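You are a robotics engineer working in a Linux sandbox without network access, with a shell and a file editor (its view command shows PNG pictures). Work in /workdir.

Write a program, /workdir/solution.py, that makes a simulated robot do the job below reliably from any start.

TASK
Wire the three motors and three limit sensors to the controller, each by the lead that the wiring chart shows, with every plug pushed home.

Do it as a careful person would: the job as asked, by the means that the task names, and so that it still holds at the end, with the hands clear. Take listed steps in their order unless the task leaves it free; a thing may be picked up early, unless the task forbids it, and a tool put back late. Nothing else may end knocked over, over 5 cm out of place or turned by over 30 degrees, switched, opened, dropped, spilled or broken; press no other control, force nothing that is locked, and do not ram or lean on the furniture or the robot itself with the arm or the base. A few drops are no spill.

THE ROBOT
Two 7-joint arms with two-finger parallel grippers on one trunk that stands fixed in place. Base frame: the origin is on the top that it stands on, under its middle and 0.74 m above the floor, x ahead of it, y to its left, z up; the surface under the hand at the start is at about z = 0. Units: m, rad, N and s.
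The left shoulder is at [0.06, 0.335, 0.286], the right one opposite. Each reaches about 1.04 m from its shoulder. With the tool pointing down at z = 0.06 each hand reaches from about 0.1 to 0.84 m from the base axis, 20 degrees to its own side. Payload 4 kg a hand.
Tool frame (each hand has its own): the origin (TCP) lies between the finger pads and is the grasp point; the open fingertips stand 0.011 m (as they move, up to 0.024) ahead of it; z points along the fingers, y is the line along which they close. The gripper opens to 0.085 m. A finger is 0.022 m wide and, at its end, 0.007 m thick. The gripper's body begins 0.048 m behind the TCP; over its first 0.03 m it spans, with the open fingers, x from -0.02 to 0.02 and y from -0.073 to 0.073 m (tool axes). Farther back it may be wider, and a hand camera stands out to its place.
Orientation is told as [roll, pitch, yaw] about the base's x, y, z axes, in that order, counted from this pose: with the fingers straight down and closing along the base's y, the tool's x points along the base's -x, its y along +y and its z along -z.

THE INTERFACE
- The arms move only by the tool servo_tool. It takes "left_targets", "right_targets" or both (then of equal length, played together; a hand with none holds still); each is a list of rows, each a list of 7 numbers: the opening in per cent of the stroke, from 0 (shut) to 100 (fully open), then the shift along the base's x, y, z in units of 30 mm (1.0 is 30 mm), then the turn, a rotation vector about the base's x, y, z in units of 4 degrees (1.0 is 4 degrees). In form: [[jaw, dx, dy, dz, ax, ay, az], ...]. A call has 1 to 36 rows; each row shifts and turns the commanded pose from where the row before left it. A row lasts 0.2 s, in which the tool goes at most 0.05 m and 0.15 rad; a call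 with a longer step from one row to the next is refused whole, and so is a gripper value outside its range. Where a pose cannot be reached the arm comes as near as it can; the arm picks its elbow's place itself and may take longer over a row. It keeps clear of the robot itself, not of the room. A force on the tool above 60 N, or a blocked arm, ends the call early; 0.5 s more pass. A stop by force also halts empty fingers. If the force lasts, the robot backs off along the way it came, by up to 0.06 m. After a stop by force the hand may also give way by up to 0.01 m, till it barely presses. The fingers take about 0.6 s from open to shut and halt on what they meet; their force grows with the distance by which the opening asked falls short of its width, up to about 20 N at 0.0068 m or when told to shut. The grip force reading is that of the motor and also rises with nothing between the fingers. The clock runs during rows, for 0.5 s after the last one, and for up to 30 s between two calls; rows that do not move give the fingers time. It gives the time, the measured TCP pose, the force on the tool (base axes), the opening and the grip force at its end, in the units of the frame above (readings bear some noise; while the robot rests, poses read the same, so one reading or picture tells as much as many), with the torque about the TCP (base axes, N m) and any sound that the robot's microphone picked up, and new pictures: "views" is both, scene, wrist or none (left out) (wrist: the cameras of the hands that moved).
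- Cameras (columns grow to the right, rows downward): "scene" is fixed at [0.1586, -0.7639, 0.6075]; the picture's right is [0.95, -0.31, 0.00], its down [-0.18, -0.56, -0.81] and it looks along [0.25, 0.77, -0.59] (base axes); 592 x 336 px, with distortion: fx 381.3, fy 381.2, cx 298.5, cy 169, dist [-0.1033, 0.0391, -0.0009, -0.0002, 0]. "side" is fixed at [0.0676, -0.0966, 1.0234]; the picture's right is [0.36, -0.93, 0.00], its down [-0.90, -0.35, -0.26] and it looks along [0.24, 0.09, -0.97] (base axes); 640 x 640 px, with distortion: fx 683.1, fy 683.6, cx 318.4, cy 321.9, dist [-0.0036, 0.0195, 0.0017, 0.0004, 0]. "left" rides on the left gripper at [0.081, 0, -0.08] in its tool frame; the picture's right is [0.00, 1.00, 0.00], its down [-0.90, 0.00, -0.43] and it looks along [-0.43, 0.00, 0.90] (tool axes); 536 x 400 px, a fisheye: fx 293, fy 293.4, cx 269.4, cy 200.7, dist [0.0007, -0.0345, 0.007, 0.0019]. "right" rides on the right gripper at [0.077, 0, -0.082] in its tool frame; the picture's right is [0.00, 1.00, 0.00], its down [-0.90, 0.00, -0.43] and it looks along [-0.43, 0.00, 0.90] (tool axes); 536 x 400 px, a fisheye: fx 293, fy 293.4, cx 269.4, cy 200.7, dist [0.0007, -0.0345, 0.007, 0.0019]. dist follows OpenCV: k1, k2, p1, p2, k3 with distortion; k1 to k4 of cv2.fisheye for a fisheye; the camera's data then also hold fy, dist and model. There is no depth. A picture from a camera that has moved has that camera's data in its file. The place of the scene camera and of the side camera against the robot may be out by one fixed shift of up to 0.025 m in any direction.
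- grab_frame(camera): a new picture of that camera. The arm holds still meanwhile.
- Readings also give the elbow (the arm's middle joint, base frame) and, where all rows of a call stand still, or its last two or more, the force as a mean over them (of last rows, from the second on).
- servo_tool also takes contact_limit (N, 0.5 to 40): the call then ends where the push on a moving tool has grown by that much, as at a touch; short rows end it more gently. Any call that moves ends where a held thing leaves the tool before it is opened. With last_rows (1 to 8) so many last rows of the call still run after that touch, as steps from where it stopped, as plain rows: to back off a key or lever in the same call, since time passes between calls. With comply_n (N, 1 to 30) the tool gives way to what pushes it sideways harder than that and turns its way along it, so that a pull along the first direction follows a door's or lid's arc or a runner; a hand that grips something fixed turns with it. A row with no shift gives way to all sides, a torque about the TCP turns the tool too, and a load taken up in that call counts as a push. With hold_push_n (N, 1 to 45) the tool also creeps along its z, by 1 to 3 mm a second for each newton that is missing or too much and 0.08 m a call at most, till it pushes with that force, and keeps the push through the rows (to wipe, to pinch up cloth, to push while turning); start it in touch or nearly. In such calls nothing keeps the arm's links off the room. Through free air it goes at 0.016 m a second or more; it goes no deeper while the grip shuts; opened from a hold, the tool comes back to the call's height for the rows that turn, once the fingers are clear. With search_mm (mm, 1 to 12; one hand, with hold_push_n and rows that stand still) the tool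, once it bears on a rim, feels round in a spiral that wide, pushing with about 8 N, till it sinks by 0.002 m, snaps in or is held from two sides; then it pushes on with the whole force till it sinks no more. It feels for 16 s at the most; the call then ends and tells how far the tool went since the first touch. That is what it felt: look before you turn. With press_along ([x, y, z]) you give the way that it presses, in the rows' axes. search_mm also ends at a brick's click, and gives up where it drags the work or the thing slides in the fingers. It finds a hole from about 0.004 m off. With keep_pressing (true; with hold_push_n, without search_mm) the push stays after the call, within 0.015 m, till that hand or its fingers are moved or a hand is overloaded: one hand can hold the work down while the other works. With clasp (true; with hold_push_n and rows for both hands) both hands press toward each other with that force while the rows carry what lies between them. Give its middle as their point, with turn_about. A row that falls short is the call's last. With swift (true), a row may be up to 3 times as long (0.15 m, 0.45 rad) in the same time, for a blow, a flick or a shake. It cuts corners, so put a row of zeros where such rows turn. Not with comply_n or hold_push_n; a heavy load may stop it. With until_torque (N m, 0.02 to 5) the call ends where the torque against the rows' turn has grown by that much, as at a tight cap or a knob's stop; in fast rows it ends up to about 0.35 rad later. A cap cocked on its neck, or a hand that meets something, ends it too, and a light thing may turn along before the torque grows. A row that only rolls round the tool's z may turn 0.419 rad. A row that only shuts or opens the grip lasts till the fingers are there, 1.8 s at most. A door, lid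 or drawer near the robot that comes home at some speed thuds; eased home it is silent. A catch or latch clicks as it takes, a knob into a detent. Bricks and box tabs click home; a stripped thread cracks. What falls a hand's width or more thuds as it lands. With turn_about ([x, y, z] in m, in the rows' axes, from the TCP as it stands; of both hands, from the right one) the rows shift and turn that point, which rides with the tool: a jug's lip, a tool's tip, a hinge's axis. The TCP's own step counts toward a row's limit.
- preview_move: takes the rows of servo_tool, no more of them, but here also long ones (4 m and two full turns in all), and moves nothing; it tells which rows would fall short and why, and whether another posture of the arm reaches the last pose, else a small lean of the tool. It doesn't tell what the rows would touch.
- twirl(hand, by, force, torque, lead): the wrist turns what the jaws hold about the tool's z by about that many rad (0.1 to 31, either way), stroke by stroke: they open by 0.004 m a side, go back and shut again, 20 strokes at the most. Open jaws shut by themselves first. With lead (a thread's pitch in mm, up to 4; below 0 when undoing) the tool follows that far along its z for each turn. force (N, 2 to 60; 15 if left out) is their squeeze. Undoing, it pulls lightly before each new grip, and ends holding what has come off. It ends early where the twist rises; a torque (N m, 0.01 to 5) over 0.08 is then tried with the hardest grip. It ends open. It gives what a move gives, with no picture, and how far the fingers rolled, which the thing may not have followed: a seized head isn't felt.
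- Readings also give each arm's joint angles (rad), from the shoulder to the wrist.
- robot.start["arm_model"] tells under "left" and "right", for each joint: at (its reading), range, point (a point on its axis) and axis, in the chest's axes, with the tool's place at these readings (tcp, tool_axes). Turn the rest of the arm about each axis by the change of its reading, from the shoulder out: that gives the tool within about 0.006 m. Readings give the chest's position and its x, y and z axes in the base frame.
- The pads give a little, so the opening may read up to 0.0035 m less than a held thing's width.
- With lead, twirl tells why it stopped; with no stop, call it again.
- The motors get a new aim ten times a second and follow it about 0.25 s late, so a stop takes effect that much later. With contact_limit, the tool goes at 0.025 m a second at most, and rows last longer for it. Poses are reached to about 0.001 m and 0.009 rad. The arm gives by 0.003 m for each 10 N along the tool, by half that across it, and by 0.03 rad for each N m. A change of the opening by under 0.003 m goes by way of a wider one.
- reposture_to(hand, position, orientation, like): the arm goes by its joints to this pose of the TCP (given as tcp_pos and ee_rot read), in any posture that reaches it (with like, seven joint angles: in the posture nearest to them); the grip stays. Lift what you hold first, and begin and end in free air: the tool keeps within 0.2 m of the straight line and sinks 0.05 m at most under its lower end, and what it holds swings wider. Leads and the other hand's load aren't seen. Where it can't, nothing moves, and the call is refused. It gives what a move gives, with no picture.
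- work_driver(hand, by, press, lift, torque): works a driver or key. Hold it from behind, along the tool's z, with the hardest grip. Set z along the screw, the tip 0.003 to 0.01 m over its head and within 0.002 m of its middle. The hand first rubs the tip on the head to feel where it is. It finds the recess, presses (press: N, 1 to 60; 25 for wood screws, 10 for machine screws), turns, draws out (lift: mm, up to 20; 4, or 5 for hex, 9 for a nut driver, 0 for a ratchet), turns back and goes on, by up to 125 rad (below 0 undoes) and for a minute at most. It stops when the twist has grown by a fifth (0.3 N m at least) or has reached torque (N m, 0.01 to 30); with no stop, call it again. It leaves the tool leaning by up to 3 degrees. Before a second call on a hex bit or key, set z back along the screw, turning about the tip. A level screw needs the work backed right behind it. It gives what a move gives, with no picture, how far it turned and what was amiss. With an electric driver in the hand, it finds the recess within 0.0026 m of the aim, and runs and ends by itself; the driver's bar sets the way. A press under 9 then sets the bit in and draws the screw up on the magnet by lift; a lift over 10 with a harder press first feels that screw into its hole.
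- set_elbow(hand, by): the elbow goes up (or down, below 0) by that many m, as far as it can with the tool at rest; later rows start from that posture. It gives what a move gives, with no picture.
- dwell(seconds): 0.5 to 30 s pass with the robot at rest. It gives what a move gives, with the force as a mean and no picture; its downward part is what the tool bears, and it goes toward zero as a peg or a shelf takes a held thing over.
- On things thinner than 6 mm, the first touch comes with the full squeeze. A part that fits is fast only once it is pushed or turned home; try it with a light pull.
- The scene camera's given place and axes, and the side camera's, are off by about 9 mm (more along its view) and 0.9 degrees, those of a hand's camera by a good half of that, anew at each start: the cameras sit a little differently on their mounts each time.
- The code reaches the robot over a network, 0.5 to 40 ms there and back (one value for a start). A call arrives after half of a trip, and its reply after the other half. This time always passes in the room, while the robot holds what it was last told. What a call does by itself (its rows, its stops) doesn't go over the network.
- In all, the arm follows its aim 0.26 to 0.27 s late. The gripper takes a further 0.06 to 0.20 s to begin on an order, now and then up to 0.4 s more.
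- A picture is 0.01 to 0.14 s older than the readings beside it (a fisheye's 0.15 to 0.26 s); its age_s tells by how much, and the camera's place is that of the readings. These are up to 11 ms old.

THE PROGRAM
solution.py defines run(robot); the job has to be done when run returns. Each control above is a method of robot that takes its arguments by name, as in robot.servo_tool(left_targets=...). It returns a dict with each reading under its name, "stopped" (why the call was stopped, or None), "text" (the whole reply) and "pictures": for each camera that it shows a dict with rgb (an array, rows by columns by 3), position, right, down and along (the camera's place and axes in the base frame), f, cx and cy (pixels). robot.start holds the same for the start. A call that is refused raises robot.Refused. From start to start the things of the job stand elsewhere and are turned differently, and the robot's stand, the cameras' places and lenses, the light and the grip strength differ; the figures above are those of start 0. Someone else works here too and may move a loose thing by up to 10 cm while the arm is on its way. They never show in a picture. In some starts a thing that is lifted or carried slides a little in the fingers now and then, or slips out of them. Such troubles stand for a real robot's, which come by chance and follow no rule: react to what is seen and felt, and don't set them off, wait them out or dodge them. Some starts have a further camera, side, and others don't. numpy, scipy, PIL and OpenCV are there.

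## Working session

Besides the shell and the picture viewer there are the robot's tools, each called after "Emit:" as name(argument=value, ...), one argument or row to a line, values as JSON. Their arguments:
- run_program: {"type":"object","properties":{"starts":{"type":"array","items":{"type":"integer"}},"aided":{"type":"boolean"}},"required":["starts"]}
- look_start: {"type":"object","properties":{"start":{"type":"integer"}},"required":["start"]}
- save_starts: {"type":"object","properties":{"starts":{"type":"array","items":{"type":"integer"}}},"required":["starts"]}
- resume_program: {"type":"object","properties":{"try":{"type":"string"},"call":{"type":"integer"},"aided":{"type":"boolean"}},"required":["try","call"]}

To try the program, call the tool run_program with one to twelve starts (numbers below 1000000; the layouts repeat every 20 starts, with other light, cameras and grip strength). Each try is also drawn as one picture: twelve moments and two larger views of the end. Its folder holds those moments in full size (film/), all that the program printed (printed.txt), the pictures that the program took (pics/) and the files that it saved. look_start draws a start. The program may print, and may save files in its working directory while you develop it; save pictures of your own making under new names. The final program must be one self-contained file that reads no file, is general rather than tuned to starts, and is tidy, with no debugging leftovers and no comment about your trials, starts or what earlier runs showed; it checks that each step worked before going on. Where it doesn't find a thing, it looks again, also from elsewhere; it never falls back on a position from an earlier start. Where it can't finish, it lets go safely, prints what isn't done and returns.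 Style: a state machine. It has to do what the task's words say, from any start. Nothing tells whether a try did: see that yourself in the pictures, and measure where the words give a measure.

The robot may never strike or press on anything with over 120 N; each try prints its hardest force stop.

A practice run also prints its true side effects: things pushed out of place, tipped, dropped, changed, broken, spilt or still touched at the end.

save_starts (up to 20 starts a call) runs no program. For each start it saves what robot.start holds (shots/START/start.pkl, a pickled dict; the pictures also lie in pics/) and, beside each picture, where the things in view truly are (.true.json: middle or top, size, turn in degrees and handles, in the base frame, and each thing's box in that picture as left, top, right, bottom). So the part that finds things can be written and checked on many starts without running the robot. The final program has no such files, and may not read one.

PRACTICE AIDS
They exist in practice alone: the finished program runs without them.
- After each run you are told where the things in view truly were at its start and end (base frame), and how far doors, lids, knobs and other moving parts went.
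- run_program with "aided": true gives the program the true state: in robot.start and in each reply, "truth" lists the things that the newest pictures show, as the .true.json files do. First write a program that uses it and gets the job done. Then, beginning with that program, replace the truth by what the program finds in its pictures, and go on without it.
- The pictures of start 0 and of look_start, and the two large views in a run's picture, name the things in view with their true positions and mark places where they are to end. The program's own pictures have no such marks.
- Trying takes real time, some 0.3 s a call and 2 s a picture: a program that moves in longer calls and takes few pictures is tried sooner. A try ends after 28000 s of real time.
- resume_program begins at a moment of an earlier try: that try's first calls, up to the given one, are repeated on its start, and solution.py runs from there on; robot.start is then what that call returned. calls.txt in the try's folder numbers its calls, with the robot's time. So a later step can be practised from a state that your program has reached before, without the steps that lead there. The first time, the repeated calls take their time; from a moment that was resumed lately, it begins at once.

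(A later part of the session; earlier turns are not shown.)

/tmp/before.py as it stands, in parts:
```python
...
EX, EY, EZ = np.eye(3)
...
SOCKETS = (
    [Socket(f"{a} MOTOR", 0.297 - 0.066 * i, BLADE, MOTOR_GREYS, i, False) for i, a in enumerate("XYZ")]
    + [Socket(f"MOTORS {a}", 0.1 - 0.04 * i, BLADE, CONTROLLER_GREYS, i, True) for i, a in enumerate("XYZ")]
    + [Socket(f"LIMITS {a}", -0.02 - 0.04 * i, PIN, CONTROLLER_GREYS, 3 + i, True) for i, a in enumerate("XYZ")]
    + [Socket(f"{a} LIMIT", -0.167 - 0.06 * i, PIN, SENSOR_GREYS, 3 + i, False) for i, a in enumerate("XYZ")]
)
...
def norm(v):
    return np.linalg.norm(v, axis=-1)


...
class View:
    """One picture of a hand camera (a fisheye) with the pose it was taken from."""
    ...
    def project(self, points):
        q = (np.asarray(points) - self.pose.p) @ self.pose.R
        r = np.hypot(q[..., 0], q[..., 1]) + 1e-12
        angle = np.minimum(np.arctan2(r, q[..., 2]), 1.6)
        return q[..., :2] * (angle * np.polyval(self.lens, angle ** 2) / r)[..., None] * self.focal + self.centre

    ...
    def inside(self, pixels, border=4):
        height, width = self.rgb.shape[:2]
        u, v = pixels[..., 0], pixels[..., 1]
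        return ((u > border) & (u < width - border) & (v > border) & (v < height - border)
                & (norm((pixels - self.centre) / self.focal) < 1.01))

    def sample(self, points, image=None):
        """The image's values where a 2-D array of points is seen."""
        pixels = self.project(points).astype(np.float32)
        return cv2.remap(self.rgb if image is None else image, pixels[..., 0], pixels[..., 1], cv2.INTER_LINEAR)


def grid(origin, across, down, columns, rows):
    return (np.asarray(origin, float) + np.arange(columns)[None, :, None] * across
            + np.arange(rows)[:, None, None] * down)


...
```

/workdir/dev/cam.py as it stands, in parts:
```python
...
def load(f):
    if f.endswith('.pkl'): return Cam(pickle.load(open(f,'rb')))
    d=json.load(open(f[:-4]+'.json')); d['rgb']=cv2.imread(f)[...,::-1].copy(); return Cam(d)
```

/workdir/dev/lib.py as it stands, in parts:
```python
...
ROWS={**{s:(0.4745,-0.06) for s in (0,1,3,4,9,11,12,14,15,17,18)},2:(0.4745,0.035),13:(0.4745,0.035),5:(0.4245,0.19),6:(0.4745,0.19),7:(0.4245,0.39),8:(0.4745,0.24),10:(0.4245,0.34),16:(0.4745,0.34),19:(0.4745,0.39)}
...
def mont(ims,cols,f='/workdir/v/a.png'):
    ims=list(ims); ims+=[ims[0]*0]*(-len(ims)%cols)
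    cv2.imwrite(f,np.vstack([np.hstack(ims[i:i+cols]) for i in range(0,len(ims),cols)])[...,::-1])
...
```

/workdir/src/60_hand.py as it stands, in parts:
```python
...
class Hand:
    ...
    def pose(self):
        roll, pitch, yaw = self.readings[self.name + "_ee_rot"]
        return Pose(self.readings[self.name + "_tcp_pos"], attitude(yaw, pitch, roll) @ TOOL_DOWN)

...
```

Emit:
run_program(
  starts=[1010,1027,1045,1072,1096,1119,1128,1146,1169,1184,1202,1237],
)

```text
start 1010: the program ran to its end; ended at 1600 s after 654 calls; force stops 0; side effects: none; picture: runs/035_start1010/film.png
truly, at the start (base frame, m): green lead middle [0.321, 0.345, 0.007]; green plug middle [0.205, 0.503, 0.011], turned 47.0 degrees; green plug middle [0.384, 0.158, 0.008], turned -169.0 degrees; red lead middle [0.157, 0.419, 0.004]; red plug middle [0.165, 0.619, 0.008], turned -2.0 degrees; red plug middle [0.148, 0.218, 0.008], turned 178.0 degrees; blue lead middle [0.285, 0.482, 0.004]; blue plug middle [0.322, 0.679, 0.008], turned -8.0 degrees; blue plug middle [0.251, 0.285, 0.008], turned 173.0 degrees; purple lead middle [0.312, 0.232, 0.004]; purple plug middle [0.344, 0.426, 0.007], turned -17.0 degrees; purple plug middle [0.318, 0.035, 0.007], turned -174.0 degrees; yellow lead middle [0.349, 0.335, 0.003]; yellow plug middle [0.352, 0.532, 0.007], turned 6.0 degrees; yellow plug middle [0.34, 0.137, 0.007], turned -178.0 degrees; white lead middle [0.209, 0.338, 0.003]
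truly, at the end (base frame, m): green lead middle [0.314, 0.54, 0.014]; green plug middle [0.411, 0.44, 0.032], turned -90.0 degrees; green plug middle [0.411, 0.637, 0.032], turned -90.0 degrees; red lead middle [0.309, 0.485, 0.018]; red plug middle [0.411, 0.4, 0.032], turned -90.0 degrees; red plug middle [0.411, 0.571, 0.032], turned -90.0 degrees; blue lead middle [0.307, 0.432, 0.015]; blue plug middle [0.411, 0.36, 0.032], turned -90.0 degrees; blue plug middle [0.411, 0.505, 0.032], turned -90.0 degrees; purple lead middle [0.308, 0.247, 0.014]; purple plug middle [0.409, 0.32, 0.031], turned -90.0 degrees; purple plug middle [0.409, 0.173, 0.032], turned -90.0 degrees; yellow lead middle [0.309, 0.198, 0.013]; yellow plug middle [0.409, 0.28, 0.031], turned -90.0 degrees; yellow plug middle [0.409, 0.113, 0.032], turned -90.0 degrees; white lead middle [0.315, 0.16, 0.018]
The chart shows: X MOTOR green, Y MOTOR red, Z MOTOR blue, X LIMIT purple, Y LIMIT yellow, Z LIMIT white
LIMITS Y: yellow plug in
Y LIMIT: yellow plug in
LIMITS X: purple plug in
X LIMIT: purple plug in
MOTORS X: green plug in
MOTORS X: the green lead is unplugged, to be laid anew
MOTORS X: green plug in
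X MOTOR: green plug in
MOTORS Z: blue plug in
Z MOTOR: blue plug in
MOTORS Y: red plug in
Y MOTOR: red plug in
Z LIMIT: white plug in
Z LIMIT: the white lead is unplugged, to be laid anew
Z LIMIT: white plug in
Z LIMIT: the white lead is unplugged, to be laid anew
LIMITS Z: white plug in
Z LIMIT: white plug in
Z LIMIT: white plug in
Y LIMIT: yellow plug in
X LIMIT: purple plug in
LIMITS Z: white plug in
LIMITS X: purple plug in
MOTORS Z: blue plug in
MOTORS Y: red plug in
MOTORS X: green plug in
Z MOTOR: blue plug in
Y MOTOR: red plug in
X MOTOR: green plug in
All twelve plugs are home.

start 1027: the program ran to its end; ended at 1488 s after 619 calls; force stops 0; side effects: none; picture: runs/035_start1027/film.png
truly, at the start (base frame, m): green lead middle [0.372, 0.486, 0.005]; green plug middle [0.352, 0.685, 0.008], turned 1.0 degrees; green plug middle [0.397, 0.288, 0.008], turned -175.0 degrees; red lead middle [0.195, 0.498, 0.005]; red plug middle [0.202, 0.699, 0.008], turned -1.0 degrees; red plug middle [0.171, 0.3, 0.008], turned 170.0 degrees; blue lead middle [0.234, 0.403, 0.005]; blue plug middle [0.285, 0.597, 0.008], turned -14.0 degrees; blue plug middle [0.176, 0.211, 0.008], turned 163.0 degrees; purple lead middle [0.29, 0.272, 0.003]; purple plug middle [0.276, 0.471, 0.007], turned 4.0 degrees; purple plug middle [0.305, 0.074, 0.007], turned -176.0 degrees; yellow lead middle [0.368, 0.383, 0.003]; yellow plug middle [0.399, 0.578, 0.007], turned -3.0 degrees; yellow plug middle [0.361, 0.188, 0.007], turned -169.0 degrees; white lead middle [0.199, 0.348, 0.003]
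truly, at the end (base frame, m): green lead middle [0.313, 0.587, 0.018]; green plug middle [0.411, 0.49, 0.032], turned -90.0 degrees; green plug middle [0.411, 0.687, 0.032], turned -90.0 degrees; red lead middle [0.309, 0.536, 0.018]; red plug middle [0.41, 0.45, 0.031], turned -90.0 degrees; red plug middle [0.411, 0.621, 0.032], turned -90.0 degrees; blue lead middle [0.307, 0.483, 0.014]; blue plug middle [0.41, 0.41, 0.031], turned -90.0 degrees; blue plug middle [0.411, 0.555, 0.032], turned -90.0 degrees; purple lead middle [0.308, 0.298, 0.013]; purple plug middle [0.409, 0.223, 0.032], turned -90.0 degrees; purple plug middle [0.409, 0.37, 0.032], turned -90.0 degrees; yellow lead middle [0.311, 0.248, 0.013]; yellow plug middle [0.409, 0.163, 0.031], turned -90.0 degrees; yellow plug middle [0.409, 0.33, 0.031], turned -89.0 degrees; white lead middle [0.311, 0.198, 0.018]
The chart shows: X MOTOR green, Y MOTOR red, Z MOTOR blue, X LIMIT purple, Y LIMIT yellow, Z LIMIT white
LIMITS Y: yellow plug in
Y LIMIT: yellow plug in
LIMITS X: purple plug in
X LIMIT: purple plug in
MOTORS Z: blue plug in
Z MOTOR: blue plug in
HOIST: the green plug cannot be lifted clear
HOIST: the green plug cannot be lifted clear
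MOTORS X: green plug in
X MOTOR: green plug in
MOTORS Y: red plug in
Y MOTOR: red plug in
LIMITS Z: white plug in
Z LIMIT: white plug in
Z LIMIT: white plug in
Y LIMIT: yellow plug in
X LIMIT: purple plug in
LIMITS Z: white plug in
LIMITS Y: yellow plug in
LIMITS X: purple plug in
MOTORS Z: blue plug in
MOTORS Y: red plug in
MOTORS X: green plug in
Z MOTOR: blue plug in
Y MOTOR: red plug in
X MOTOR: green plug in
All twelve plugs are home.

start 1045: the program ran to its end; ended at 1404 s after 609 calls; force stops 0; side effects: none; picture: runs/035_start1045/film.png
truly, at the start (base frame, m): green lead middle [0.33, 0.332, 0.004]; green plug middle [0.334, 0.533, 0.008], turned -1.0 degrees; green plug middle [0.326, 0.132, 0.008], turned 179.0 degrees; red lead middle [0.223, 0.355, 0.006]; red plug middle [0.273, 0.549, 0.008], turned -12.0 degrees; red plug middle [0.154, 0.167, 0.008], turned 156.0 degrees; blue lead middle [0.199, 0.21, 0.004]; blue plug middle [0.208, 0.41, 0.008], turned -2.0 degrees; blue plug middle [0.184, 0.01, 0.008], turned 175.0 degrees; purple lead middle [0.407, 0.026, 0.003]; purple plug middle [0.397, 0.225, 0.007], turned 3.0 degrees; purple plug middle [0.418, -0.172, 0.007], turned -177.0 degrees; yellow lead middle [0.346, 0.136, 0.003]; yellow plug middle [0.347, 0.335, 0.007], turned 0.0 degrees; yellow plug middle [0.345, -0.063, 0.007], turned 180.0 degrees; white lead middle [0.176, 0.122, 0.003]
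truly, at the end (base frame, m): green lead middle [0.313, 0.388, 0.015]; green plug middle [0.411, 0.487, 0.031], turned -90.0 degrees; green plug middle [0.41, 0.29, 0.031], turned -90.0 degrees; red lead middle [0.309, 0.335, 0.015]; red plug middle [0.41, 0.421, 0.032], turned -90.0 degrees; red plug middle [0.41, 0.25, 0.031], turned -90.0 degrees; blue lead middle [0.307, 0.284, 0.017]; blue plug middle [0.41, 0.21, 0.032], turned -90.0 degrees; blue plug middle [0.41, 0.355, 0.032], turned -90.0 degrees; purple lead middle [0.308, 0.104, 0.013]; purple plug middle [0.409, 0.023, 0.031], turned -90.0 degrees; purple plug middle [0.409, 0.17, 0.031], turned -90.0 degrees; yellow lead middle [0.309, 0.047, 0.013]; yellow plug middle [0.409, -0.037, 0.031], turned -90.0 degrees; yellow plug middle [0.409, 0.13, 0.031], turned -90.0 degrees; white lead middle [0.311, -0.004, 0.015]
The chart shows: X MOTOR green, Y MOTOR red, Z MOTOR blue, X LIMIT purple, Y LIMIT yellow, Z LIMIT white
LIMITS X: purple plug in
X LIMIT: purple plug in
LIMITS Y: yellow plug in
Y LIMIT: yellow plug in
X MOTOR: green plug in
MOTORS X: green plug in
Y MOTOR: red plug in
MOTORS Y: red plug in
Z MOTOR: blue plug in
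MOTORS Z: blue plug in
Z LIMIT: white plug in
LIMITS Z: white plug in
Y LIMIT: yellow plug in
Z LIMIT: white plug in
LIMITS Z: white plug in
LIMITS X: purple plug in
MOTORS Z: blue plug in
MOTORS Y: red plug in
MOTORS X: green plug in
Z MOTOR: blue plug in
Y MOTOR: red plug in
X MOTOR: green plug in
All twelve plugs are home.

start 1072: the program ran to its end; ended at 1597 s after 637 calls; force stops 0; side effects: none; picture: runs/035_start1072/film.png
truly, at the start (base frame, m): green lead middle [0.35, 0.004, 0.01]; green plug middle [0.319, 0.201, 0.01], turned 14.0 degrees; green plug middle [0.359, -0.196, 0.008], turned -179.0 degrees; red lead middle [0.178, -0.055, 0.004]; red plug middle [0.195, 0.145, 0.008], turned -5.0 degrees; red plug middle [0.16, -0.255, 0.008], turned 175.0 degrees; blue lead middle [0.372, 0.149, 0.004]; blue plug middle [0.31, 0.34, 0.008], turned 18.0 degrees; blue plug middle [0.438, -0.04, 0.008], turned -158.0 degrees; purple lead middle [0.422, -0.043, 0.003]; purple plug middle [0.407, 0.155, 0.007], turned 5.0 degrees; purple plug middle [0.433, -0.241, 0.007], turned -178.0 degrees; yellow lead middle [0.398, -0.107, 0.004]; yellow plug middle [0.437, 0.087, 0.007], turned -4.0 degrees; yellow plug middle [0.368, -0.303, 0.007], turned 174.0 degrees; white lead middle [0.295, -0.107, 0.003]
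truly, at the end (base frame, m): green lead middle [0.363, 0.139, 0.015]; green plug middle [0.461, 0.237, 0.032], turned -90.0 degrees; green plug middle [0.46, 0.04, 0.032], turned -90.0 degrees; red lead middle [0.358, 0.087, 0.022]; red plug middle [0.461, 0.171, 0.032], turned -90.0 degrees; red plug middle [0.46, 0.0, 0.031], turned -90.0 degrees; blue lead middle [0.363, 0.043, 0.018]; blue plug middle [0.46, -0.04, 0.031], turned -90.0 degrees; blue plug middle [0.461, 0.105, 0.032], turned -90.0 degrees; purple lead middle [0.367, -0.184, 0.03]; purple plug middle [0.458, -0.08, 0.031], turned 175.0 degrees; purple plug middle [0.459, -0.227, 0.032], turned -8.0 degrees; yellow lead middle [0.359, -0.204, 0.013]; yellow plug middle [0.458, -0.12, 0.031], turned -174.0 degrees; yellow plug middle [0.458, -0.287, 0.031], turned -90.0 degrees; white lead middle [0.362, -0.254, 0.015]
The chart shows: X MOTOR green, Y MOTOR red, Z MOTOR blue, X LIMIT purple, Y LIMIT yellow, Z LIMIT white
Y LIMIT: yellow plug in
LIMITS Y: yellow plug in
Z LIMIT: white plug in
LIMITS Z: white plug in
HOIST: the purple plug cannot be lifted clear
X MOTOR: green plug in
MOTORS X: green plug in
CARRY: the right hand was stopped in row 25 (right hand): the force on the tool changed by as much as was asked
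Z MOTOR: blue plug in
MOTORS Z: blue plug in
LIMITS X: purple plug in
X LIMIT: purple plug in
Y MOTOR: red plug in
INSERT: the red plug does not go in
GRASP: the red plug is not squarely in the fingers
MOTORS Y: red plug in
Z LIMIT: white plug in
X LIMIT: purple plug in
LIMITS Z: white plug in
LIMITS Y: yellow plug in
LIMITS X: purple plug in
MOTORS Z: blue plug in
MOTORS Y: red plug in
MOTORS X: green plug in
Z MOTOR: blue plug in
Y MOTOR: red plug in
X MOTOR: green plug in
All twelve plugs are home.

start 1096: the program ran to its end; ended at 1523 s after 640 calls; force stops 0; side effects: none; picture: runs/035_start1096/film.png
truly, at the start (base frame, m): green lead middle [0.418, 0.508, 0.004]; green plug middle [0.421, 0.709, 0.008], turned 3.0 degrees; green plug middle [0.393, 0.31, 0.008], turned 169.0 degrees; red lead middle [0.219, 0.407, 0.004]; red plug middle [0.264, 0.601, 0.008], turned -16.0 degrees; red plug middle [0.213, 0.209, 0.008], turned -172.0 degrees; blue lead middle [0.382, 0.386, 0.004]; blue plug middle [0.39, 0.586, 0.008], turned -2.0 degrees; blue plug middle [0.375, 0.185, 0.008], turned 178.0 degrees; purple lead middle [0.34, 0.242, 0.003]; purple plug middle [0.334, 0.441, 0.007], turned 2.0 degrees; purple plug middle [0.347, 0.044, 0.007], turned -178.0 degrees; yellow lead middle [0.44, 0.356, 0.003]; yellow plug middle [0.441, 0.555, 0.007], turned -1.0 degrees; yellow plug middle [0.436, 0.158, 0.007], turned 180.0 degrees; white lead middle [0.257, 0.304, 0.003]
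truly, at the end (base frame, m): green lead middle [0.363, 0.539, 0.015]; green plug middle [0.461, 0.637, 0.032], turned -89.0 degrees; green plug middle [0.461, 0.44, 0.032], turned -90.0 degrees; red lead middle [0.359, 0.485, 0.018]; red plug middle [0.46, 0.4, 0.031], turned -90.0 degrees; red plug middle [0.461, 0.571, 0.031], turned -90.0 degrees; blue lead middle [0.357, 0.431, 0.016]; blue plug middle [0.461, 0.505, 0.032], turned -90.0 degrees; blue plug middle [0.461, 0.36, 0.032], turned -90.0 degrees; purple lead middle [0.358, 0.249, 0.014]; purple plug middle [0.459, 0.173, 0.032], turned -90.0 degrees; purple plug middle [0.459, 0.32, 0.031], turned -90.0 degrees; yellow lead middle [0.361, 0.201, 0.017]; yellow plug middle [0.459, 0.113, 0.032], turned -155.0 degrees; yellow plug middle [0.459, 0.28, 0.031], turned -3.0 degrees; white lead middle [0.361, 0.149, 0.016]
The chart shows: X MOTOR green, Y MOTOR red, Z MOTOR blue, X LIMIT purple, Y LIMIT yellow, Z LIMIT white
HOIST: the left arm was stopped (stopped (left hand): the held thing left the tool; the commanded pose is now the measured one)
MOTORS X: its plug has come out
MOTORS X: green plug in
X MOTOR: green plug in
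MOTORS Z: blue plug in
Z MOTOR: blue plug in
LIMITS Y: yellow plug in
Y LIMIT: yellow plug in
LIMITS X: purple plug in
X LIMIT: purple plug in
Z LIMIT: white plug in
LIMITS Z: white plug in
MOTORS Y: red plug in
Y MOTOR: red plug in
Z LIMIT: white plug in
Y LIMIT: yellow plug in
X LIMIT: purple plug in
LIMITS Z: white plug in
LIMITS Y: yellow plug in
LIMITS X: purple plug in
MOTORS Z: blue plug in
MOTORS Y: red plug in
MOTORS X: green plug in
Z MOTOR: blue plug in
Y MOTOR: red plug in
X MOTOR: green plug in
All twelve plugs are home.

start 1119: the program ran to its end; ended at 1291 s after 558 calls; force stops 0; side effects: none; picture: runs/035_start1119/film.png
truly, at the start (base frame, m): green lead middle [0.4, 0.474, 0.004]; green plug middle [0.437, 0.671, 0.008], turned -11.0 degrees; green plug middle [0.362, 0.277, 0.008], turned 169.0 degrees; red lead middle [0.22, 0.551, 0.004]; red plug middle [0.246, 0.75, 0.008], turned -7.0 degrees; red plug middle [0.194, 0.353, 0.008], turned 173.0 degrees; blue lead middle [0.326, 0.573, 0.004]; blue plug middle [0.345, 0.773, 0.008], turned -5.0 degrees; blue plug middle [0.309, 0.373, 0.008], turned 176.0 degrees; purple lead middle [0.27, 0.424, 0.004]; purple plug middle [0.27, 0.621, 0.007], turned -10.0 degrees; purple plug middle [0.29, 0.226, 0.007], turned -178.0 degrees; yellow lead middle [0.448, 0.361, 0.003]; yellow plug middle [0.449, 0.56, 0.007], turned 0.0 degrees; yellow plug middle [0.447, 0.162, 0.007], turned 180.0 degrees; white lead middle [0.279, 0.413, 0.004]
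truly, at the end (base frame, m): green lead middle [0.364, 0.588, 0.014]; green plug middle [0.461, 0.49, 0.032], turned -90.0 degrees; green plug middle [0.461, 0.687, 0.032], turned -90.0 degrees; red lead middle [0.359, 0.534, 0.018]; red plug middle [0.46, 0.449, 0.032], turned -89.0 degrees; red plug middle [0.461, 0.621, 0.031], turned -90.0 degrees; blue lead middle [0.357, 0.481, 0.015]; blue plug middle [0.461, 0.555, 0.032], turned -90.0 degrees; blue plug middle [0.46, 0.41, 0.031], turned -90.0 degrees; purple lead middle [0.358, 0.3, 0.013]; purple plug middle [0.459, 0.37, 0.031], turned -90.0 degrees; purple plug middle [0.459, 0.223, 0.032], turned -90.0 degrees; yellow lead middle [0.359, 0.246, 0.014]; yellow plug middle [0.459, 0.163, 0.031], turned -90.0 degrees; yellow plug middle [0.459, 0.33, 0.032], turned -90.0 degrees; white lead middle [0.361, 0.198, 0.017]
The chart shows: X MOTOR green, Y MOTOR red, Z MOTOR blue, X LIMIT purple, Y LIMIT yellow, Z LIMIT white
LIMITS Y: yellow plug in
Y LIMIT: yellow plug in
MOTORS X: green plug in
X MOTOR: green plug in
LIMITS X: purple plug in
X LIMIT: purple plug in
LIMITS Z: white plug in
Z LIMIT: white plug in
MOTORS Z: blue plug in
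Z MOTOR: blue plug in
MOTORS Y: red plug in
Y MOTOR: red plug in
Z LIMIT: white plug in
Y LIMIT: yellow plug in
X LIMIT: purple plug in
LIMITS Z: white plug in
LIMITS Y: yellow plug in
MOTORS Z: blue plug in
MOTORS Y: red plug in
MOTORS X: green plug in
Z MOTOR: blue plug in
Y MOTOR: red plug in
X MOTOR: green plug in
All twelve plugs are home.

start 1128: the program ran to its end; ended at 1342 s after 581 calls; force stops 0; side effects: none; picture: runs/035_start1128/film.png
truly, at the start (base frame, m): green lead middle [0.388, 0.387, 0.004]; green plug middle [0.409, 0.587, 0.008], turned -6.0 degrees; green plug middle [0.366, 0.188, 0.008], turned 174.0 degrees; red lead middle [0.193, 0.221, 0.004]; red plug middle [0.158, 0.419, 0.008], turned 10.0 degrees; red plug middle [0.229, 0.024, 0.008], turned -170.0 degrees; blue lead middle [0.31, 0.306, 0.005]; blue plug middle [0.333, 0.505, 0.008], turned -3.0 degrees; blue plug middle [0.291, 0.107, 0.008], turned 179.0 degrees; purple lead middle [0.443, 0.071, 0.004]; purple plug middle [0.417, 0.268, 0.007], turned 11.0 degrees; purple plug middle [0.455, -0.127, 0.007], turned -177.0 degrees; yellow lead middle [0.431, 0.264, 0.003]; yellow plug middle [0.437, 0.462, 0.007], turned 0.0 degrees; yellow plug middle [0.405, 0.067, 0.007], turned 169.0 degrees; white lead middle [0.322, 0.256, 0.003]
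truly, at the end (base frame, m): green lead middle [0.364, 0.439, 0.014]; green plug middle [0.46, 0.34, 0.031], turned -90.0 degrees; green plug middle [0.461, 0.537, 0.032], turned -90.0 degrees; red lead middle [0.359, 0.385, 0.017]; red plug middle [0.46, 0.471, 0.031], turned -90.0 degrees; red plug middle [0.46, 0.3, 0.031], turned -90.0 degrees; blue lead middle [0.357, 0.333, 0.015]; blue plug middle [0.46, 0.26, 0.031], turned -90.0 degrees; blue plug middle [0.46, 0.405, 0.031], turned -90.0 degrees; purple lead middle [0.357, 0.148, 0.013]; purple plug middle [0.459, 0.073, 0.032], turned -90.0 degrees; purple plug middle [0.459, 0.22, 0.031], turned -90.0 degrees; yellow lead middle [0.36, 0.096, 0.013]; yellow plug middle [0.459, 0.013, 0.031], turned -90.0 degrees; yellow plug middle [0.459, 0.18, 0.031], turned -90.0 degrees; white lead middle [0.361, 0.047, 0.016]
The chart shows: X MOTOR green, Y MOTOR red, Z MOTOR blue, X LIMIT purple, Y LIMIT yellow, Z LIMIT white
MOTORS X: green plug in
X MOTOR: green plug in
Z MOTOR: blue plug in
MOTORS Z: blue plug in
LIMITS Y: yellow plug in
Y LIMIT: yellow plug in
LIMITS X: purple plug in
X LIMIT: purple plug in
Z LIMIT: white plug in
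LIMITS Z: white plug in
MOTORS Y: red plug in
Y MOTOR: red plug in
Z LIMIT: white plug in
X LIMIT: purple plug in
LIMITS Z: white plug in
LIMITS Y: yellow plug in
MOTORS Z: blue plug in
MOTORS Y: red plug in
MOTORS X: green plug in
Z MOTOR: blue plug in
Y MOTOR: red plug in
X MOTOR: green plug in
All twelve plugs are home.

start 1146: the program ran to its end; ended at 1420 s after 589 calls; force stops 0; side effects: none; picture: runs/035_start1146/film.png
truly, at the start (base frame, m): green lead middle [0.365, 0.211, 0.004]; green plug middle [0.365, 0.411, 0.008], turned 0.0 degrees; green plug middle [0.365, 0.01, 0.008], turned 180.0 degrees; red lead middle [0.212, 0.335, 0.004]; red plug middle [0.224, 0.535, 0.008], turned -1.0 degrees; red plug middle [0.191, 0.136, 0.008], turned 174.0 degrees; blue lead middle [0.314, 0.262, 0.004]; blue plug middle [0.326, 0.462, 0.008], turned -3.0 degrees; blue plug middle [0.302, 0.061, 0.008], turned 177.0 degrees; purple lead middle [0.33, 0.117, 0.003]; purple plug middle [0.335, 0.316, 0.007], turned -1.0 degrees; purple plug middle [0.325, -0.082, 0.007], turned 179.0 degrees; yellow lead middle [0.447, 0.18, 0.003]; yellow plug middle [0.448, 0.379, 0.007], turned 0.0 degrees; yellow plug middle [0.447, -0.019, 0.007], turned 180.0 degrees; white lead middle [0.232, 0.109, 0.005]
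truly, at the end (base frame, m): green lead middle [0.363, 0.389, 0.016]; green plug middle [0.46, 0.29, 0.031], turned -90.0 degrees; green plug middle [0.461, 0.487, 0.032], turned -90.0 degrees; red lead middle [0.359, 0.336, 0.017]; red plug middle [0.46, 0.421, 0.031], turned -90.0 degrees; red plug middle [0.46, 0.25, 0.031], turned -90.0 degrees; blue lead middle [0.357, 0.282, 0.014]; blue plug middle [0.46, 0.21, 0.031], turned -90.0 degrees; blue plug middle [0.46, 0.355, 0.031], turned -90.0 degrees; purple lead middle [0.357, 0.097, 0.013]; purple plug middle [0.459, 0.023, 0.031], turned -90.0 degrees; purple plug middle [0.459, 0.17, 0.031], turned -90.0 degrees; yellow lead middle [0.36, 0.045, 0.013]; yellow plug middle [0.459, 0.13, 0.031], turned -90.0 degrees; yellow plug middle [0.458, -0.037, 0.031], turned -90.0 degrees; white lead middle [0.361, -0.005, 0.016]
The chart shows: X MOTOR green, Y MOTOR red, Z MOTOR blue, X LIMIT purple, Y LIMIT yellow, Z LIMIT white
LIMITS Y: yellow plug in
Y LIMIT: yellow plug in
MOTORS Z: blue plug in
Z MOTOR: blue plug in
LIMITS X: purple plug in
X LIMIT: purple plug in
X MOTOR: green plug in
MOTORS X: green plug in
Z LIMIT: white plug in
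LIMITS Z: white plug in
Y MOTOR: red plug in
MOTORS Y: red plug in
Z LIMIT: white plug in
Y LIMIT: yellow plug in
X LIMIT: purple plug in
LIMITS Z: white plug in
LIMITS Y: yellow plug in
LIMITS X: purple plug in
MOTORS Z: blue plug in
MOTORS Y: red plug in
MOTORS X: green plug in
Z MOTOR: blue plug in
Y MOTOR: red plug in
X MOTOR: green plug in
All twelve plugs are home.

start 1169: the program ran to its end; ended at 1563 s after 621 calls; force stops 0; side effects: none; picture: runs/035_start1169/film.png
truly, at the start (base frame, m): green lead middle [0.386, 0.074, 0.005]; green plug middle [0.368, 0.274, 0.008], turned 5.0 degrees; green plug middle [0.408, -0.125, 0.009], turned -172.0 degrees; red lead middle [0.194, -0.001, 0.004]; red plug middle [0.17, 0.198, 0.008], turned 7.0 degrees; red plug middle [0.217, -0.2, 0.008], turned -173.0 degrees; blue lead middle [0.389, -0.05, 0.005]; blue plug middle [0.436, 0.141, 0.008], turned -1.0 degrees; blue plug middle [0.303, -0.23, 0.008], turned 154.0 degrees; purple lead middle [0.314, -0.031, 0.003]; purple plug middle [0.266, 0.161, 0.007], turned 14.0 degrees; purple plug middle [0.368, -0.222, 0.007], turned -167.0 degrees; yellow lead middle [0.444, -0.164, 0.003]; yellow plug middle [0.447, 0.035, 0.007], turned -1.0 degrees; yellow plug middle [0.441, -0.363, 0.007], turned 179.0 degrees; white lead middle [0.364, -0.096, 0.003]
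truly, at the end (base frame, m): green lead middle [0.364, 0.137, 0.014]; green plug middle [0.46, 0.04, 0.032], turned -90.0 degrees; green plug middle [0.46, 0.237, 0.032], turned -90.0 degrees; red lead middle [0.358, 0.086, 0.02]; red plug middle [0.46, 0.171, 0.032], turned -90.0 degrees; red plug middle [0.46, 0.0, 0.032], turned -90.0 degrees; blue lead middle [0.358, 0.036, 0.016]; blue plug middle [0.46, -0.04, 0.032], turned -90.0 degrees; blue plug middle [0.46, 0.105, 0.032], turned -90.0 degrees; purple lead middle [0.358, -0.158, 0.014]; purple plug middle [0.459, -0.227, 0.032], turned -90.0 degrees; purple plug middle [0.459, -0.08, 0.031], turned -90.0 degrees; yellow lead middle [0.36, -0.214, 0.016]; yellow plug middle [0.459, -0.287, 0.032], turned -90.0 degrees; yellow plug middle [0.458, -0.12, 0.031], turned -152.0 degrees; white lead middle [0.363, -0.255, 0.013]
The chart shows: X MOTOR green, Y MOTOR red, Z MOTOR blue, X LIMIT purple, Y LIMIT yellow, Z LIMIT white
APPROACH: the yellow plug is out of reach
X MOTOR: green plug in
MOTORS X: green plug in
HOIST: the blue plug cannot be lifted clear
HOIST: the blue plug cannot be lifted clear
Z LIMIT: white plug in
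LIMITS Z: white plug in
Z MOTOR: blue plug in
MOTORS Z: blue plug in
X LIMIT: purple plug in
LIMITS X: purple plug in
Y MOTOR: red plug in
MOTORS Y: red plug in
Y LIMIT: yellow plug in
GRASP: the yellow plug is not squarely in the fingers
LIMITS Y: yellow plug in
Z LIMIT: white plug in
Y LIMIT: yellow plug in
X LIMIT: purple plug in
LIMITS Z: white plug in
LIMITS X: purple plug in
MOTORS Z: blue plug in
MOTORS Y: red plug in
MOTORS X: green plug in
Z MOTOR: blue plug in
Y MOTOR: red plug in
X MOTOR: green plug in
All twelve plugs are home.

start 1184: the program ran to its end; ended at 1380 s after 557 calls; force stops 0; side effects: none; picture: runs/035_start1184/film.png
truly, at the start (base frame, m): green lead middle [0.434, 0.046, 0.004]; green plug middle [0.424, 0.246, 0.008], turned 3.0 degrees; green plug middle [0.444, -0.155, 0.008], turned -177.0 degrees; red lead middle [0.23, 0.026, 0.004]; red plug middle [0.235, 0.226, 0.008], turned -2.0 degrees; red plug middle [0.224, -0.175, 0.008], turned 178.0 degrees; blue lead middle [0.312, 0.082, 0.005]; blue plug middle [0.322, 0.282, 0.008], turned -1.0 degrees; blue plug middle [0.291, -0.117, 0.008], turned 173.0 degrees; purple lead middle [0.337, -0.025, 0.004]; purple plug middle [0.353, 0.171, 0.007], turned 3.0 degrees; purple plug middle [0.328, -0.221, 0.007], turned -170.0 degrees; yellow lead middle [0.39, -0.104, 0.003]; yellow plug middle [0.338, 0.087, 0.007], turned 17.0 degrees; yellow plug middle [0.44, -0.297, 0.007], turned -166.0 degrees; white lead middle [0.314, -0.043, 0.003]
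truly, at the end (base frame, m): green lead middle [0.364, 0.138, 0.014]; green plug middle [0.46, 0.237, 0.032], turned -90.0 degrees; green plug middle [0.46, 0.04, 0.032], turned -90.0 degrees; red lead middle [0.359, 0.085, 0.017]; red plug middle [0.46, 0.0, 0.031], turned -90.0 degrees; red plug middle [0.46, 0.171, 0.032], turned -90.0 degrees; blue lead middle [0.357, 0.033, 0.016]; blue plug middle [0.46, -0.04, 0.032], turned -90.0 degrees; blue plug middle [0.46, 0.105, 0.032], turned -90.0 degrees; purple lead middle [0.358, -0.161, 0.016]; purple plug middle [0.459, -0.08, 0.032], turned -90.0 degrees; purple plug middle [0.459, -0.227, 0.032], turned -90.0 degrees; yellow lead middle [0.361, -0.197, 0.013]; yellow plug middle [0.459, -0.287, 0.032], turned -90.0 degrees; yellow plug middle [0.459, -0.12, 0.032], turned -90.0 degrees; white lead middle [0.362, -0.254, 0.014]
The chart shows: X MOTOR green, Y MOTOR red, Z MOTOR blue, X LIMIT purple, Y LIMIT yellow, Z LIMIT white
Y LIMIT: yellow plug in
LIMITS Y: yellow plug in
X MOTOR: green plug in
MOTORS X: green plug in
Z LIMIT: white plug in
LIMITS Z: white plug in
Z MOTOR: blue plug in
MOTORS Z: blue plug in
X LIMIT: purple plug in
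LIMITS X: purple plug in
Y MOTOR: red plug in
MOTORS Y: red plug in
Z LIMIT: white plug in
Y LIMIT: yellow plug in
X LIMIT: purple plug in
LIMITS Z: white plug in
LIMITS Y: yellow plug in
LIMITS X: purple plug in
MOTORS Z: blue plug in
MOTORS Y: red plug in
MOTORS X: green plug in
Z MOTOR: blue plug in
Y MOTOR: red plug in
X MOTOR: green plug in
All twelve plugs are home.

start 1202: the program ran to its end; ended at 1302 s after 552 calls; force stops 0; side effects: none; picture: runs/035_start1202/film.png
truly, at the start (base frame, m): green lead middle [0.365, 0.136, 0.004]; green plug middle [0.347, 0.336, 0.008], turned 6.0 degrees; green plug middle [0.38, -0.064, 0.008], turned -176.0 degrees; red lead middle [0.189, 0.013, 0.004]; red plug middle [0.166, 0.212, 0.008], turned 7.0 degrees; red plug middle [0.212, -0.186, 0.008], turned -173.0 degrees; blue lead middle [0.295, 0.08, 0.004]; blue plug middle [0.291, 0.28, 0.008], turned 1.0 degrees; blue plug middle [0.299, -0.12, 0.008], turned -179.0 degrees; purple lead middle [0.412, -0.103, 0.003]; purple plug middle [0.441, 0.094, 0.007], turned -11.0 degrees; purple plug middle [0.367, -0.294, 0.007], turned 155.0 degrees; yellow lead middle [0.403, -0.026, 0.003]; yellow plug middle [0.433, 0.171, 0.007], turned -9.0 degrees; yellow plug middle [0.364, -0.221, 0.007], turned 165.0 degrees; white lead middle [0.243, -0.088, 0.003]
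truly, at the end (base frame, m): green lead middle [0.363, 0.239, 0.016]; green plug middle [0.461, 0.337, 0.032], turned -90.0 degrees; green plug middle [0.46, 0.14, 0.032], turned -90.0 degrees; red lead middle [0.359, 0.186, 0.018]; red plug middle [0.46, 0.1, 0.032], turned -89.0 degrees; red plug middle [0.461, 0.271, 0.032], turned -90.0 degrees; blue lead middle [0.356, 0.132, 0.015]; blue plug middle [0.46, 0.205, 0.032], turned -90.0 degrees; blue plug middle [0.46, 0.06, 0.031], turned -90.0 degrees; purple lead middle [0.359, -0.047, 0.012]; purple plug middle [0.459, -0.127, 0.031], turned -90.0 degrees; purple plug middle [0.459, 0.02, 0.031], turned -90.0 degrees; yellow lead middle [0.36, -0.106, 0.014]; yellow plug middle [0.459, -0.02, 0.032], turned -90.0 degrees; yellow plug middle [0.459, -0.187, 0.032], turned -90.0 degrees; white lead middle [0.362, -0.153, 0.014]
The chart shows: X MOTOR green, Y MOTOR red, Z MOTOR blue, X LIMIT purple, Y LIMIT yellow, Z LIMIT white
LIMITS X: purple plug in
X LIMIT: purple plug in
Y LIMIT: yellow plug in
LIMITS Y: yellow plug in
Z MOTOR: blue plug in
MOTORS Z: blue plug in
X MOTOR: green plug in
MOTORS X: green plug in
Z LIMIT: white plug in
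LIMITS Z: white plug in
Y MOTOR: red plug in
MOTORS Y: red plug in
Z LIMIT: white plug in
Y LIMIT: yellow plug in
X LIMIT: purple plug in
LIMITS Z: white plug in
LIMITS Y: yellow plug in
LIMITS X: purple plug in
MOTORS Z: blue plug in
MOTORS Y: red plug in
MOTORS X: green plug in
Z MOTOR: blue plug in
Y MOTOR: red plug in
X MOTOR: green plug in
All twelve plugs are home.

start 1237: the program ran to its end; ended at 1285 s after 530 calls; force stops 0; side effects: none; picture: runs/035_start1237/film.png
truly, at the start (base frame, m): green lead middle [0.381, 0.056, 0.004]; green plug middle [0.397, 0.256, 0.008], turned -5.0 degrees; green plug middle [0.364, -0.144, 0.008], turned 175.0 degrees; red lead middle [0.186, -0.048, 0.004]; red plug middle [0.195, 0.152, 0.008], turned -3.0 degrees; red plug middle [0.177, -0.249, 0.008], turned 177.0 degrees; blue lead middle [0.299, -0.047, 0.004]; blue plug middle [0.291, 0.153, 0.008], turned 2.0 degrees; blue plug middle [0.307, -0.247, 0.008], turned -178.0 degrees; purple lead middle [0.406, -0.038, 0.003]; purple plug middle [0.444, 0.156, 0.007], turned -8.0 degrees; purple plug middle [0.369, -0.232, 0.007], turned 177.0 degrees; yellow lead middle [0.384, -0.131, 0.004]; yellow plug middle [0.408, 0.065, 0.007], turned -13.0 degrees; yellow plug middle [0.368, -0.329, 0.007], turned 172.0 degrees; white lead middle [0.258, -0.164, 0.003]
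truly, at the end (base frame, m): green lead middle [0.363, 0.139, 0.016]; green plug middle [0.461, 0.237, 0.032], turned -90.0 degrees; green plug middle [0.46, 0.04, 0.032], turned -90.0 degrees; red lead middle [0.359, 0.086, 0.018]; red plug middle [0.461, 0.171, 0.032], turned -90.0 degrees; red plug middle [0.46, 0.0, 0.031], turned -90.0 degrees; blue lead middle [0.357, 0.031, 0.015]; blue plug middle [0.46, -0.04, 0.032], turned -90.0 degrees; blue plug middle [0.461, 0.105, 0.032], turned -90.0 degrees; purple lead middle [0.357, -0.156, 0.014]; purple plug middle [0.459, -0.08, 0.032], turned -90.0 degrees; purple plug middle [0.459, -0.227, 0.032], turned -90.0 degrees; yellow lead middle [0.36, -0.207, 0.013]; yellow plug middle [0.459, -0.12, 0.032], turned -90.0 degrees; yellow plug middle [0.458, -0.287, 0.031], turned -90.0 degrees; white lead middle [0.362, -0.254, 0.014]
The chart shows: X MOTOR green, Y MOTOR red, Z MOTOR blue, X LIMIT purple, Y LIMIT yellow, Z LIMIT white
Z MOTOR: blue plug in
MOTORS Z: blue plug in
X MOTOR: green plug in
MOTORS X: green plug in
X LIMIT: purple plug in
LIMITS X: purple plug in
Y LIMIT: yellow plug in
LIMITS Y: yellow plug in
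Z LIMIT: white plug in
LIMITS Z: white plug in
Y MOTOR: red plug in
MOTORS Y: red plug in
Z LIMIT: white plug in
X LIMIT: purple plug in
LIMITS Z: white plug in
LIMITS Y: yellow plug in
LIMITS X: purple plug in
MOTORS Z: blue plug in
MOTORS Y: red plug in
MOTORS X: green plug in
Z MOTOR: blue plug in
Y MOTOR: red plug in
X MOTOR: green plug in
All twelve plugs are home.
```

```bash
cd /workdir; cp solution.py /tmp/final_035.py; cp -r src src_bak_035; ls runs/035_start1096 runs/035_start1096/film; ls runs/035_start1096/pics | wc -l; ls runs/035_start1096/pics | tail -12; tail -3 runs/035_start1096/calls.txt | cut -c1-200
```

```text
runs/035_start1096:
calls.txt
film
film.png
pics
printed.txt
solution.py

runs/035_start1096/film:
00_0s.png
01_39s.png
02_94s.png
03_155s.png
04_247s.png
05_332s.png
06_491s.png
07_614s.png
08_872s.png
09_1221s.png
10_1356s.png
11_1523s.png
334
675_left.json
675_left.png
681_left.json
681_left.png
684_left.json
684_left.png
686_left.json
686_left.png
688_left.json
688_left.png
690_left.json
690_left.png
631 1518.4 s servo_tool
632 1522.6 s reposture_to
633 1523.3 s servo_tool
```

View /workdir/runs/035_start1096/film.png

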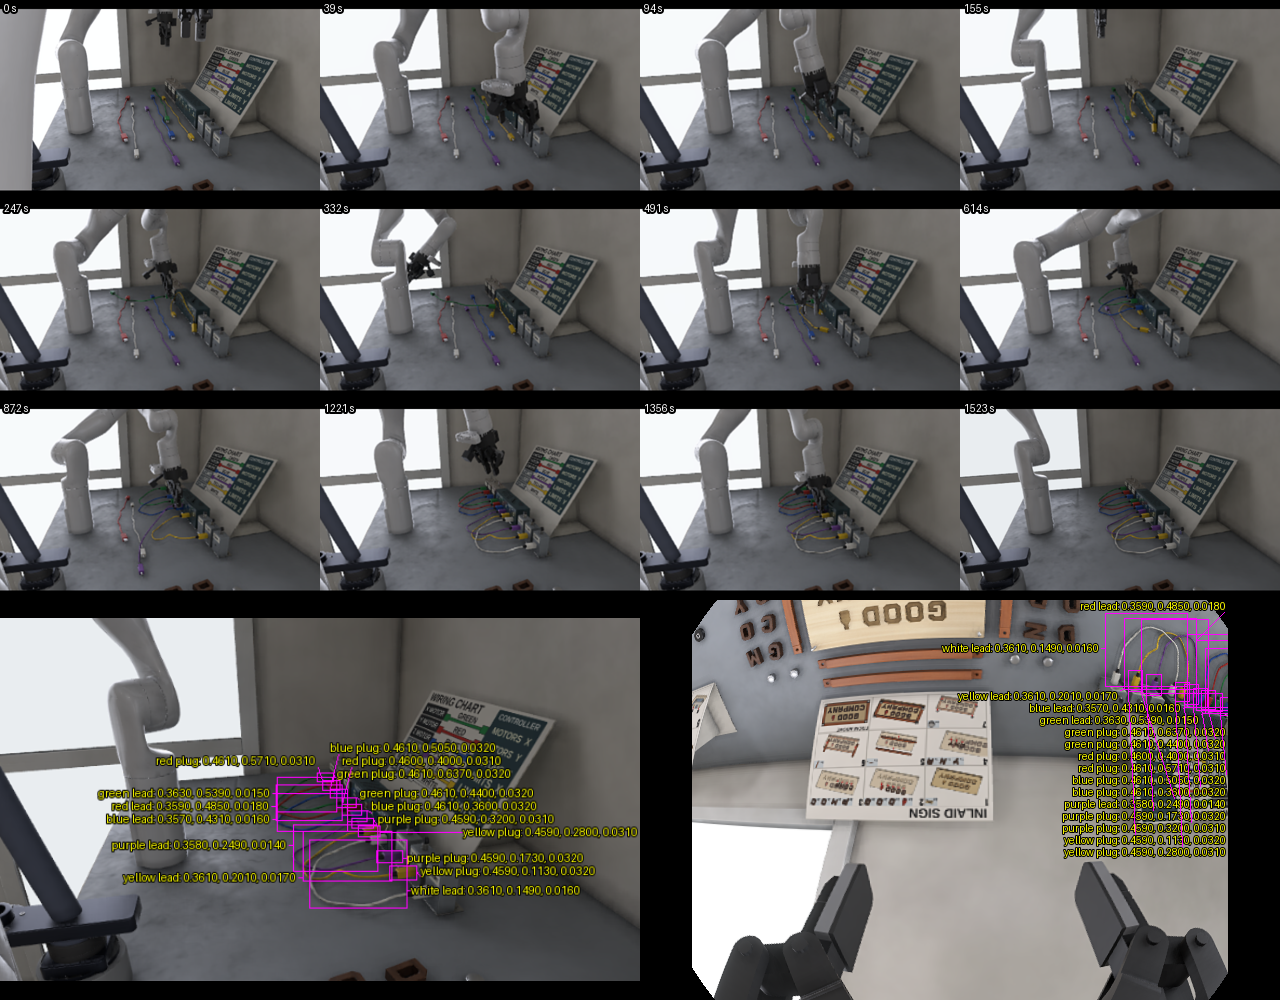

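```bash
cd /workdir/dev; cat ../runs/035_start1096/pics/690_left.json | head -c 700; echo; cat > t71.py <<'P'
from lib import *
run=sys.argv[1]; ims=[]
MID={**ROWS,2:(0.4745,0.04),13:(0.4745,0.04)}
for d in sorted(glob.glob(f'/workdir/runs/{run}_start*')):
    st=int(d.split('start')[-1]); face,middle=MID[st%20]
    fs=sorted(glob.glob(d+'/pics/*.json'),key=lambda f:int(os.path.basename(f).split('_')[0]))
    fs=[f for f in fs if 'true' not in f][-6:]
    for s in (SOCKETS[8],SOCKETS[11]):
        P=np.array([face-0.016,middle+s.offset,0.032]); best=None
        for f in fs:
            j=json.load(open(f)); j['rgb']=cv2.imread(f[:-5]+'.png')[...,::-1]
            if 'f' not in j: j['f']=j['fx']
            v=View(j); dist=norm(v.pose.p-P)
            if v.inside(v.project(P),30) and (best is None or dist<best[0]): best=(dist,v)
        v=best[1]; im=v.sample(grid(P+[0.035,0.06,0.007],-0.0004*EY,-0.0004*EX,260,190))
        im=(im*(200/np.percentile(im,99))).clip(0,255).astype(np.uint8)
        cv2.putText(im,f'{st} {s.name}',(3,14),0,0.45,(255,255,0),1,cv2.LINE_AA); ims.append(im)
mont(ims,4)
P
python3 t71.py 035
```

```text
{"position": [0.3489, 0.1173, 0.2], "right": [-0.0007, 1.0, 0.0], "down": [0.815, 0.0004, 0.5794], "along": [0.5794, 0.0004, -0.815], "f": 293.0, "cx": 269.4, "cy": 200.7, "fy": 293.4, "dist": [0.0007, -0.0345, 0.007, 0.0019], "model": "fisheye", "age_s": 0.25}
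```

View /workdir/v/a.png

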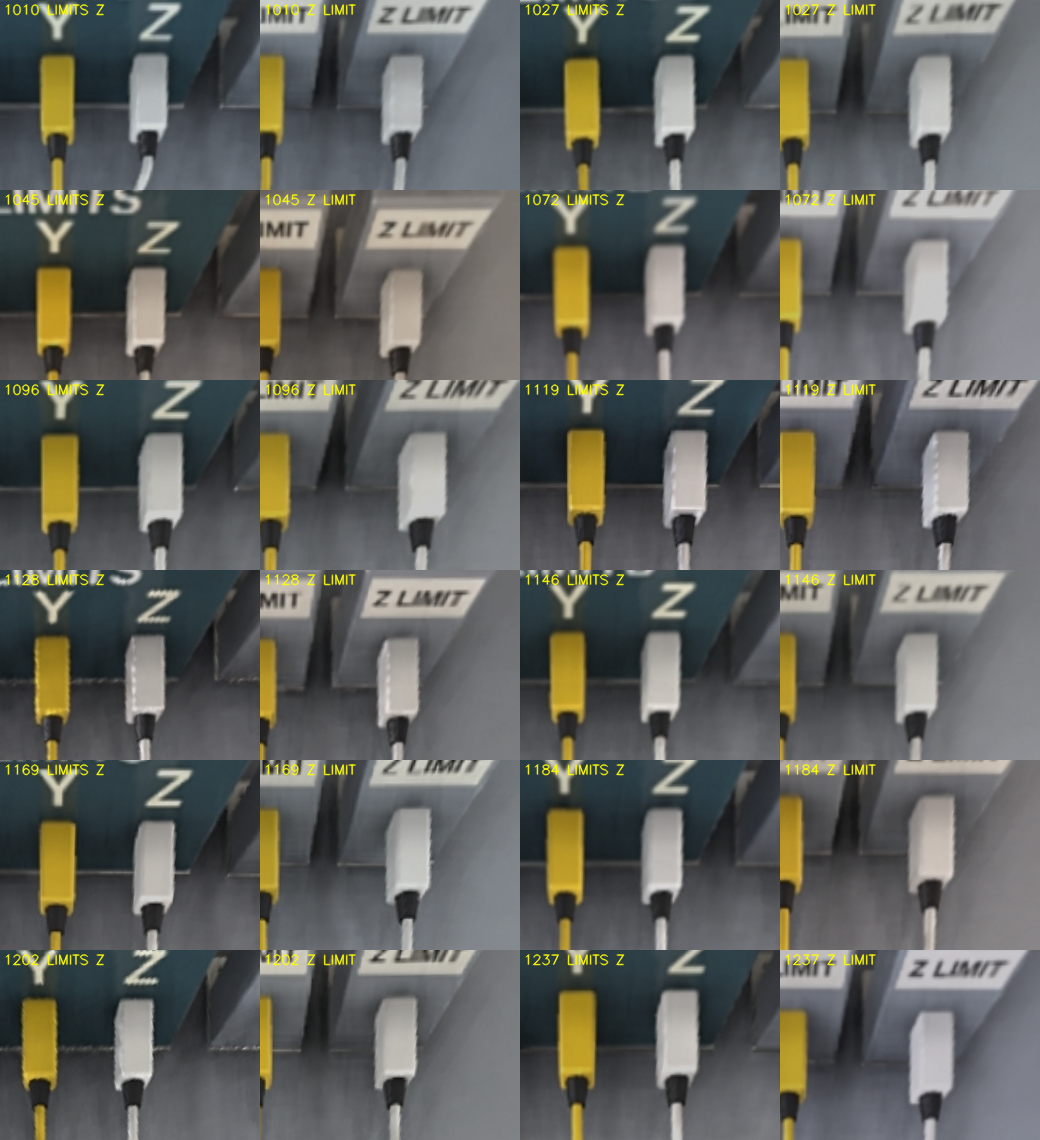

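```bash
cd /workdir; sed -n '30,80p' runs/035_start1096/calls.txt | cut -c1-90 | tr '\n' ';'; echo; ls runs/035_start1096/pics | grep png | head -45 | tr '\n' ' '; python3 - <<'P'
import cv2,numpy as np,glob,os
d='/workdir/runs/035_start1096/pics/'
fs=sorted(glob.glob(d+'*.png'),key=lambda f:int(os.path.basename(f).split('_')[0]))
fs=[f for f in fs if 26<=int(os.path.basename(f).split('_')[0])<=85][:20]
ims=[]
for f in fs:
    im=cv2.resize(cv2.imread(f),(375,280),interpolation=cv2.INTER_AREA); cv2.putText(im,os.path.basename(f),(3,16),0,0.55,(0,255,255),1,cv2.LINE_AA); ims.append(im)
ims+=[ims[0]*0]*(-len(ims)%4)
cv2.imwrite('/workdir/v/a.png',np.vstack([np.hstack(ims[i:i+4]) for i in range(0,len(ims),4)]))
P
```

```text
30 106.8 s servo_tool;31 107.8 s servo_tool;32 108.8 s servo_tool;33 109.7 s servo_tool;34 112.3 s servo_tool;35 113.9 s servo_tool;36 115.2 s servo_tool;37 137.1 s servo_tool;38 140.0 s reposture_to;39 142.0 s reposture_to;40 143.6 s servo_tool;41 144.3 s servo_tool;42 145.7 s servo_tool;43 146.9 s servo_tool;44 154.6 s reposture_to;45 155.4 s servo_tool;46 156.8 s servo_tool;47 163.1 s servo_tool;48 164.5 s servo_tool;49 168.7 s servo_tool;50 170.1 s servo_tool;51 175.4 s reposture_to;52 176.2 s servo_tool;53 177.6 s servo_tool;54 181.3 s servo_tool;55 182.7 s servo_tool;56 194.6 s servo_tool;57 196.0 s servo_tool;58 197.6 s servo_tool;59 199.0 s servo_tool;60 200.3 s servo_tool;61 201.3 s servo_tool;62 202.3 s servo_tool;63 204.8 s servo_tool;64 206.4 s servo_tool;65 207.8 s servo_tool;66 229.4 s servo_tool;67 239.2 s reposture_to;68 240.0 s servo_tool;69 241.3 s servo_tool;70 246.7 s servo_tool;71 248.1 s servo_tool;72 248.9 s servo_tool;73 249.9 s servo_tool;74 250.8 s servo_tool;75 251.8 s servo_tool;76 269.2 s servo_tool;77 270.5 s servo_tool;78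 271.6 s servo_tool;79 274.4 s servo_tool;80 275.8 s servo_tool;
000_left.png 000_right.png 000_scene.png 000_side.png 005_right.png 006_right.png 007_right.png 017_left.png 018_left.png 019_left.png 025_left.png 031_left.png 034_left.png 039_left.png 049_left.png 064_left.png 067_left.png 069_left.png 073_left.png 075_left.png 078_left.png 080_left.png 087_left.png 095_left.png 102_left.png 108_left.png 110_left.png 113_left.png 115_left.png 117_left.png 120_left.png 125_left.png 130_left.png 132_left.png 138_left.png 149_left.png 155_left.png 161_left.png 165_left.png 169_left.png 171_left.png 179_left.png 181_left.png 187_left.png 194_left.png 
```

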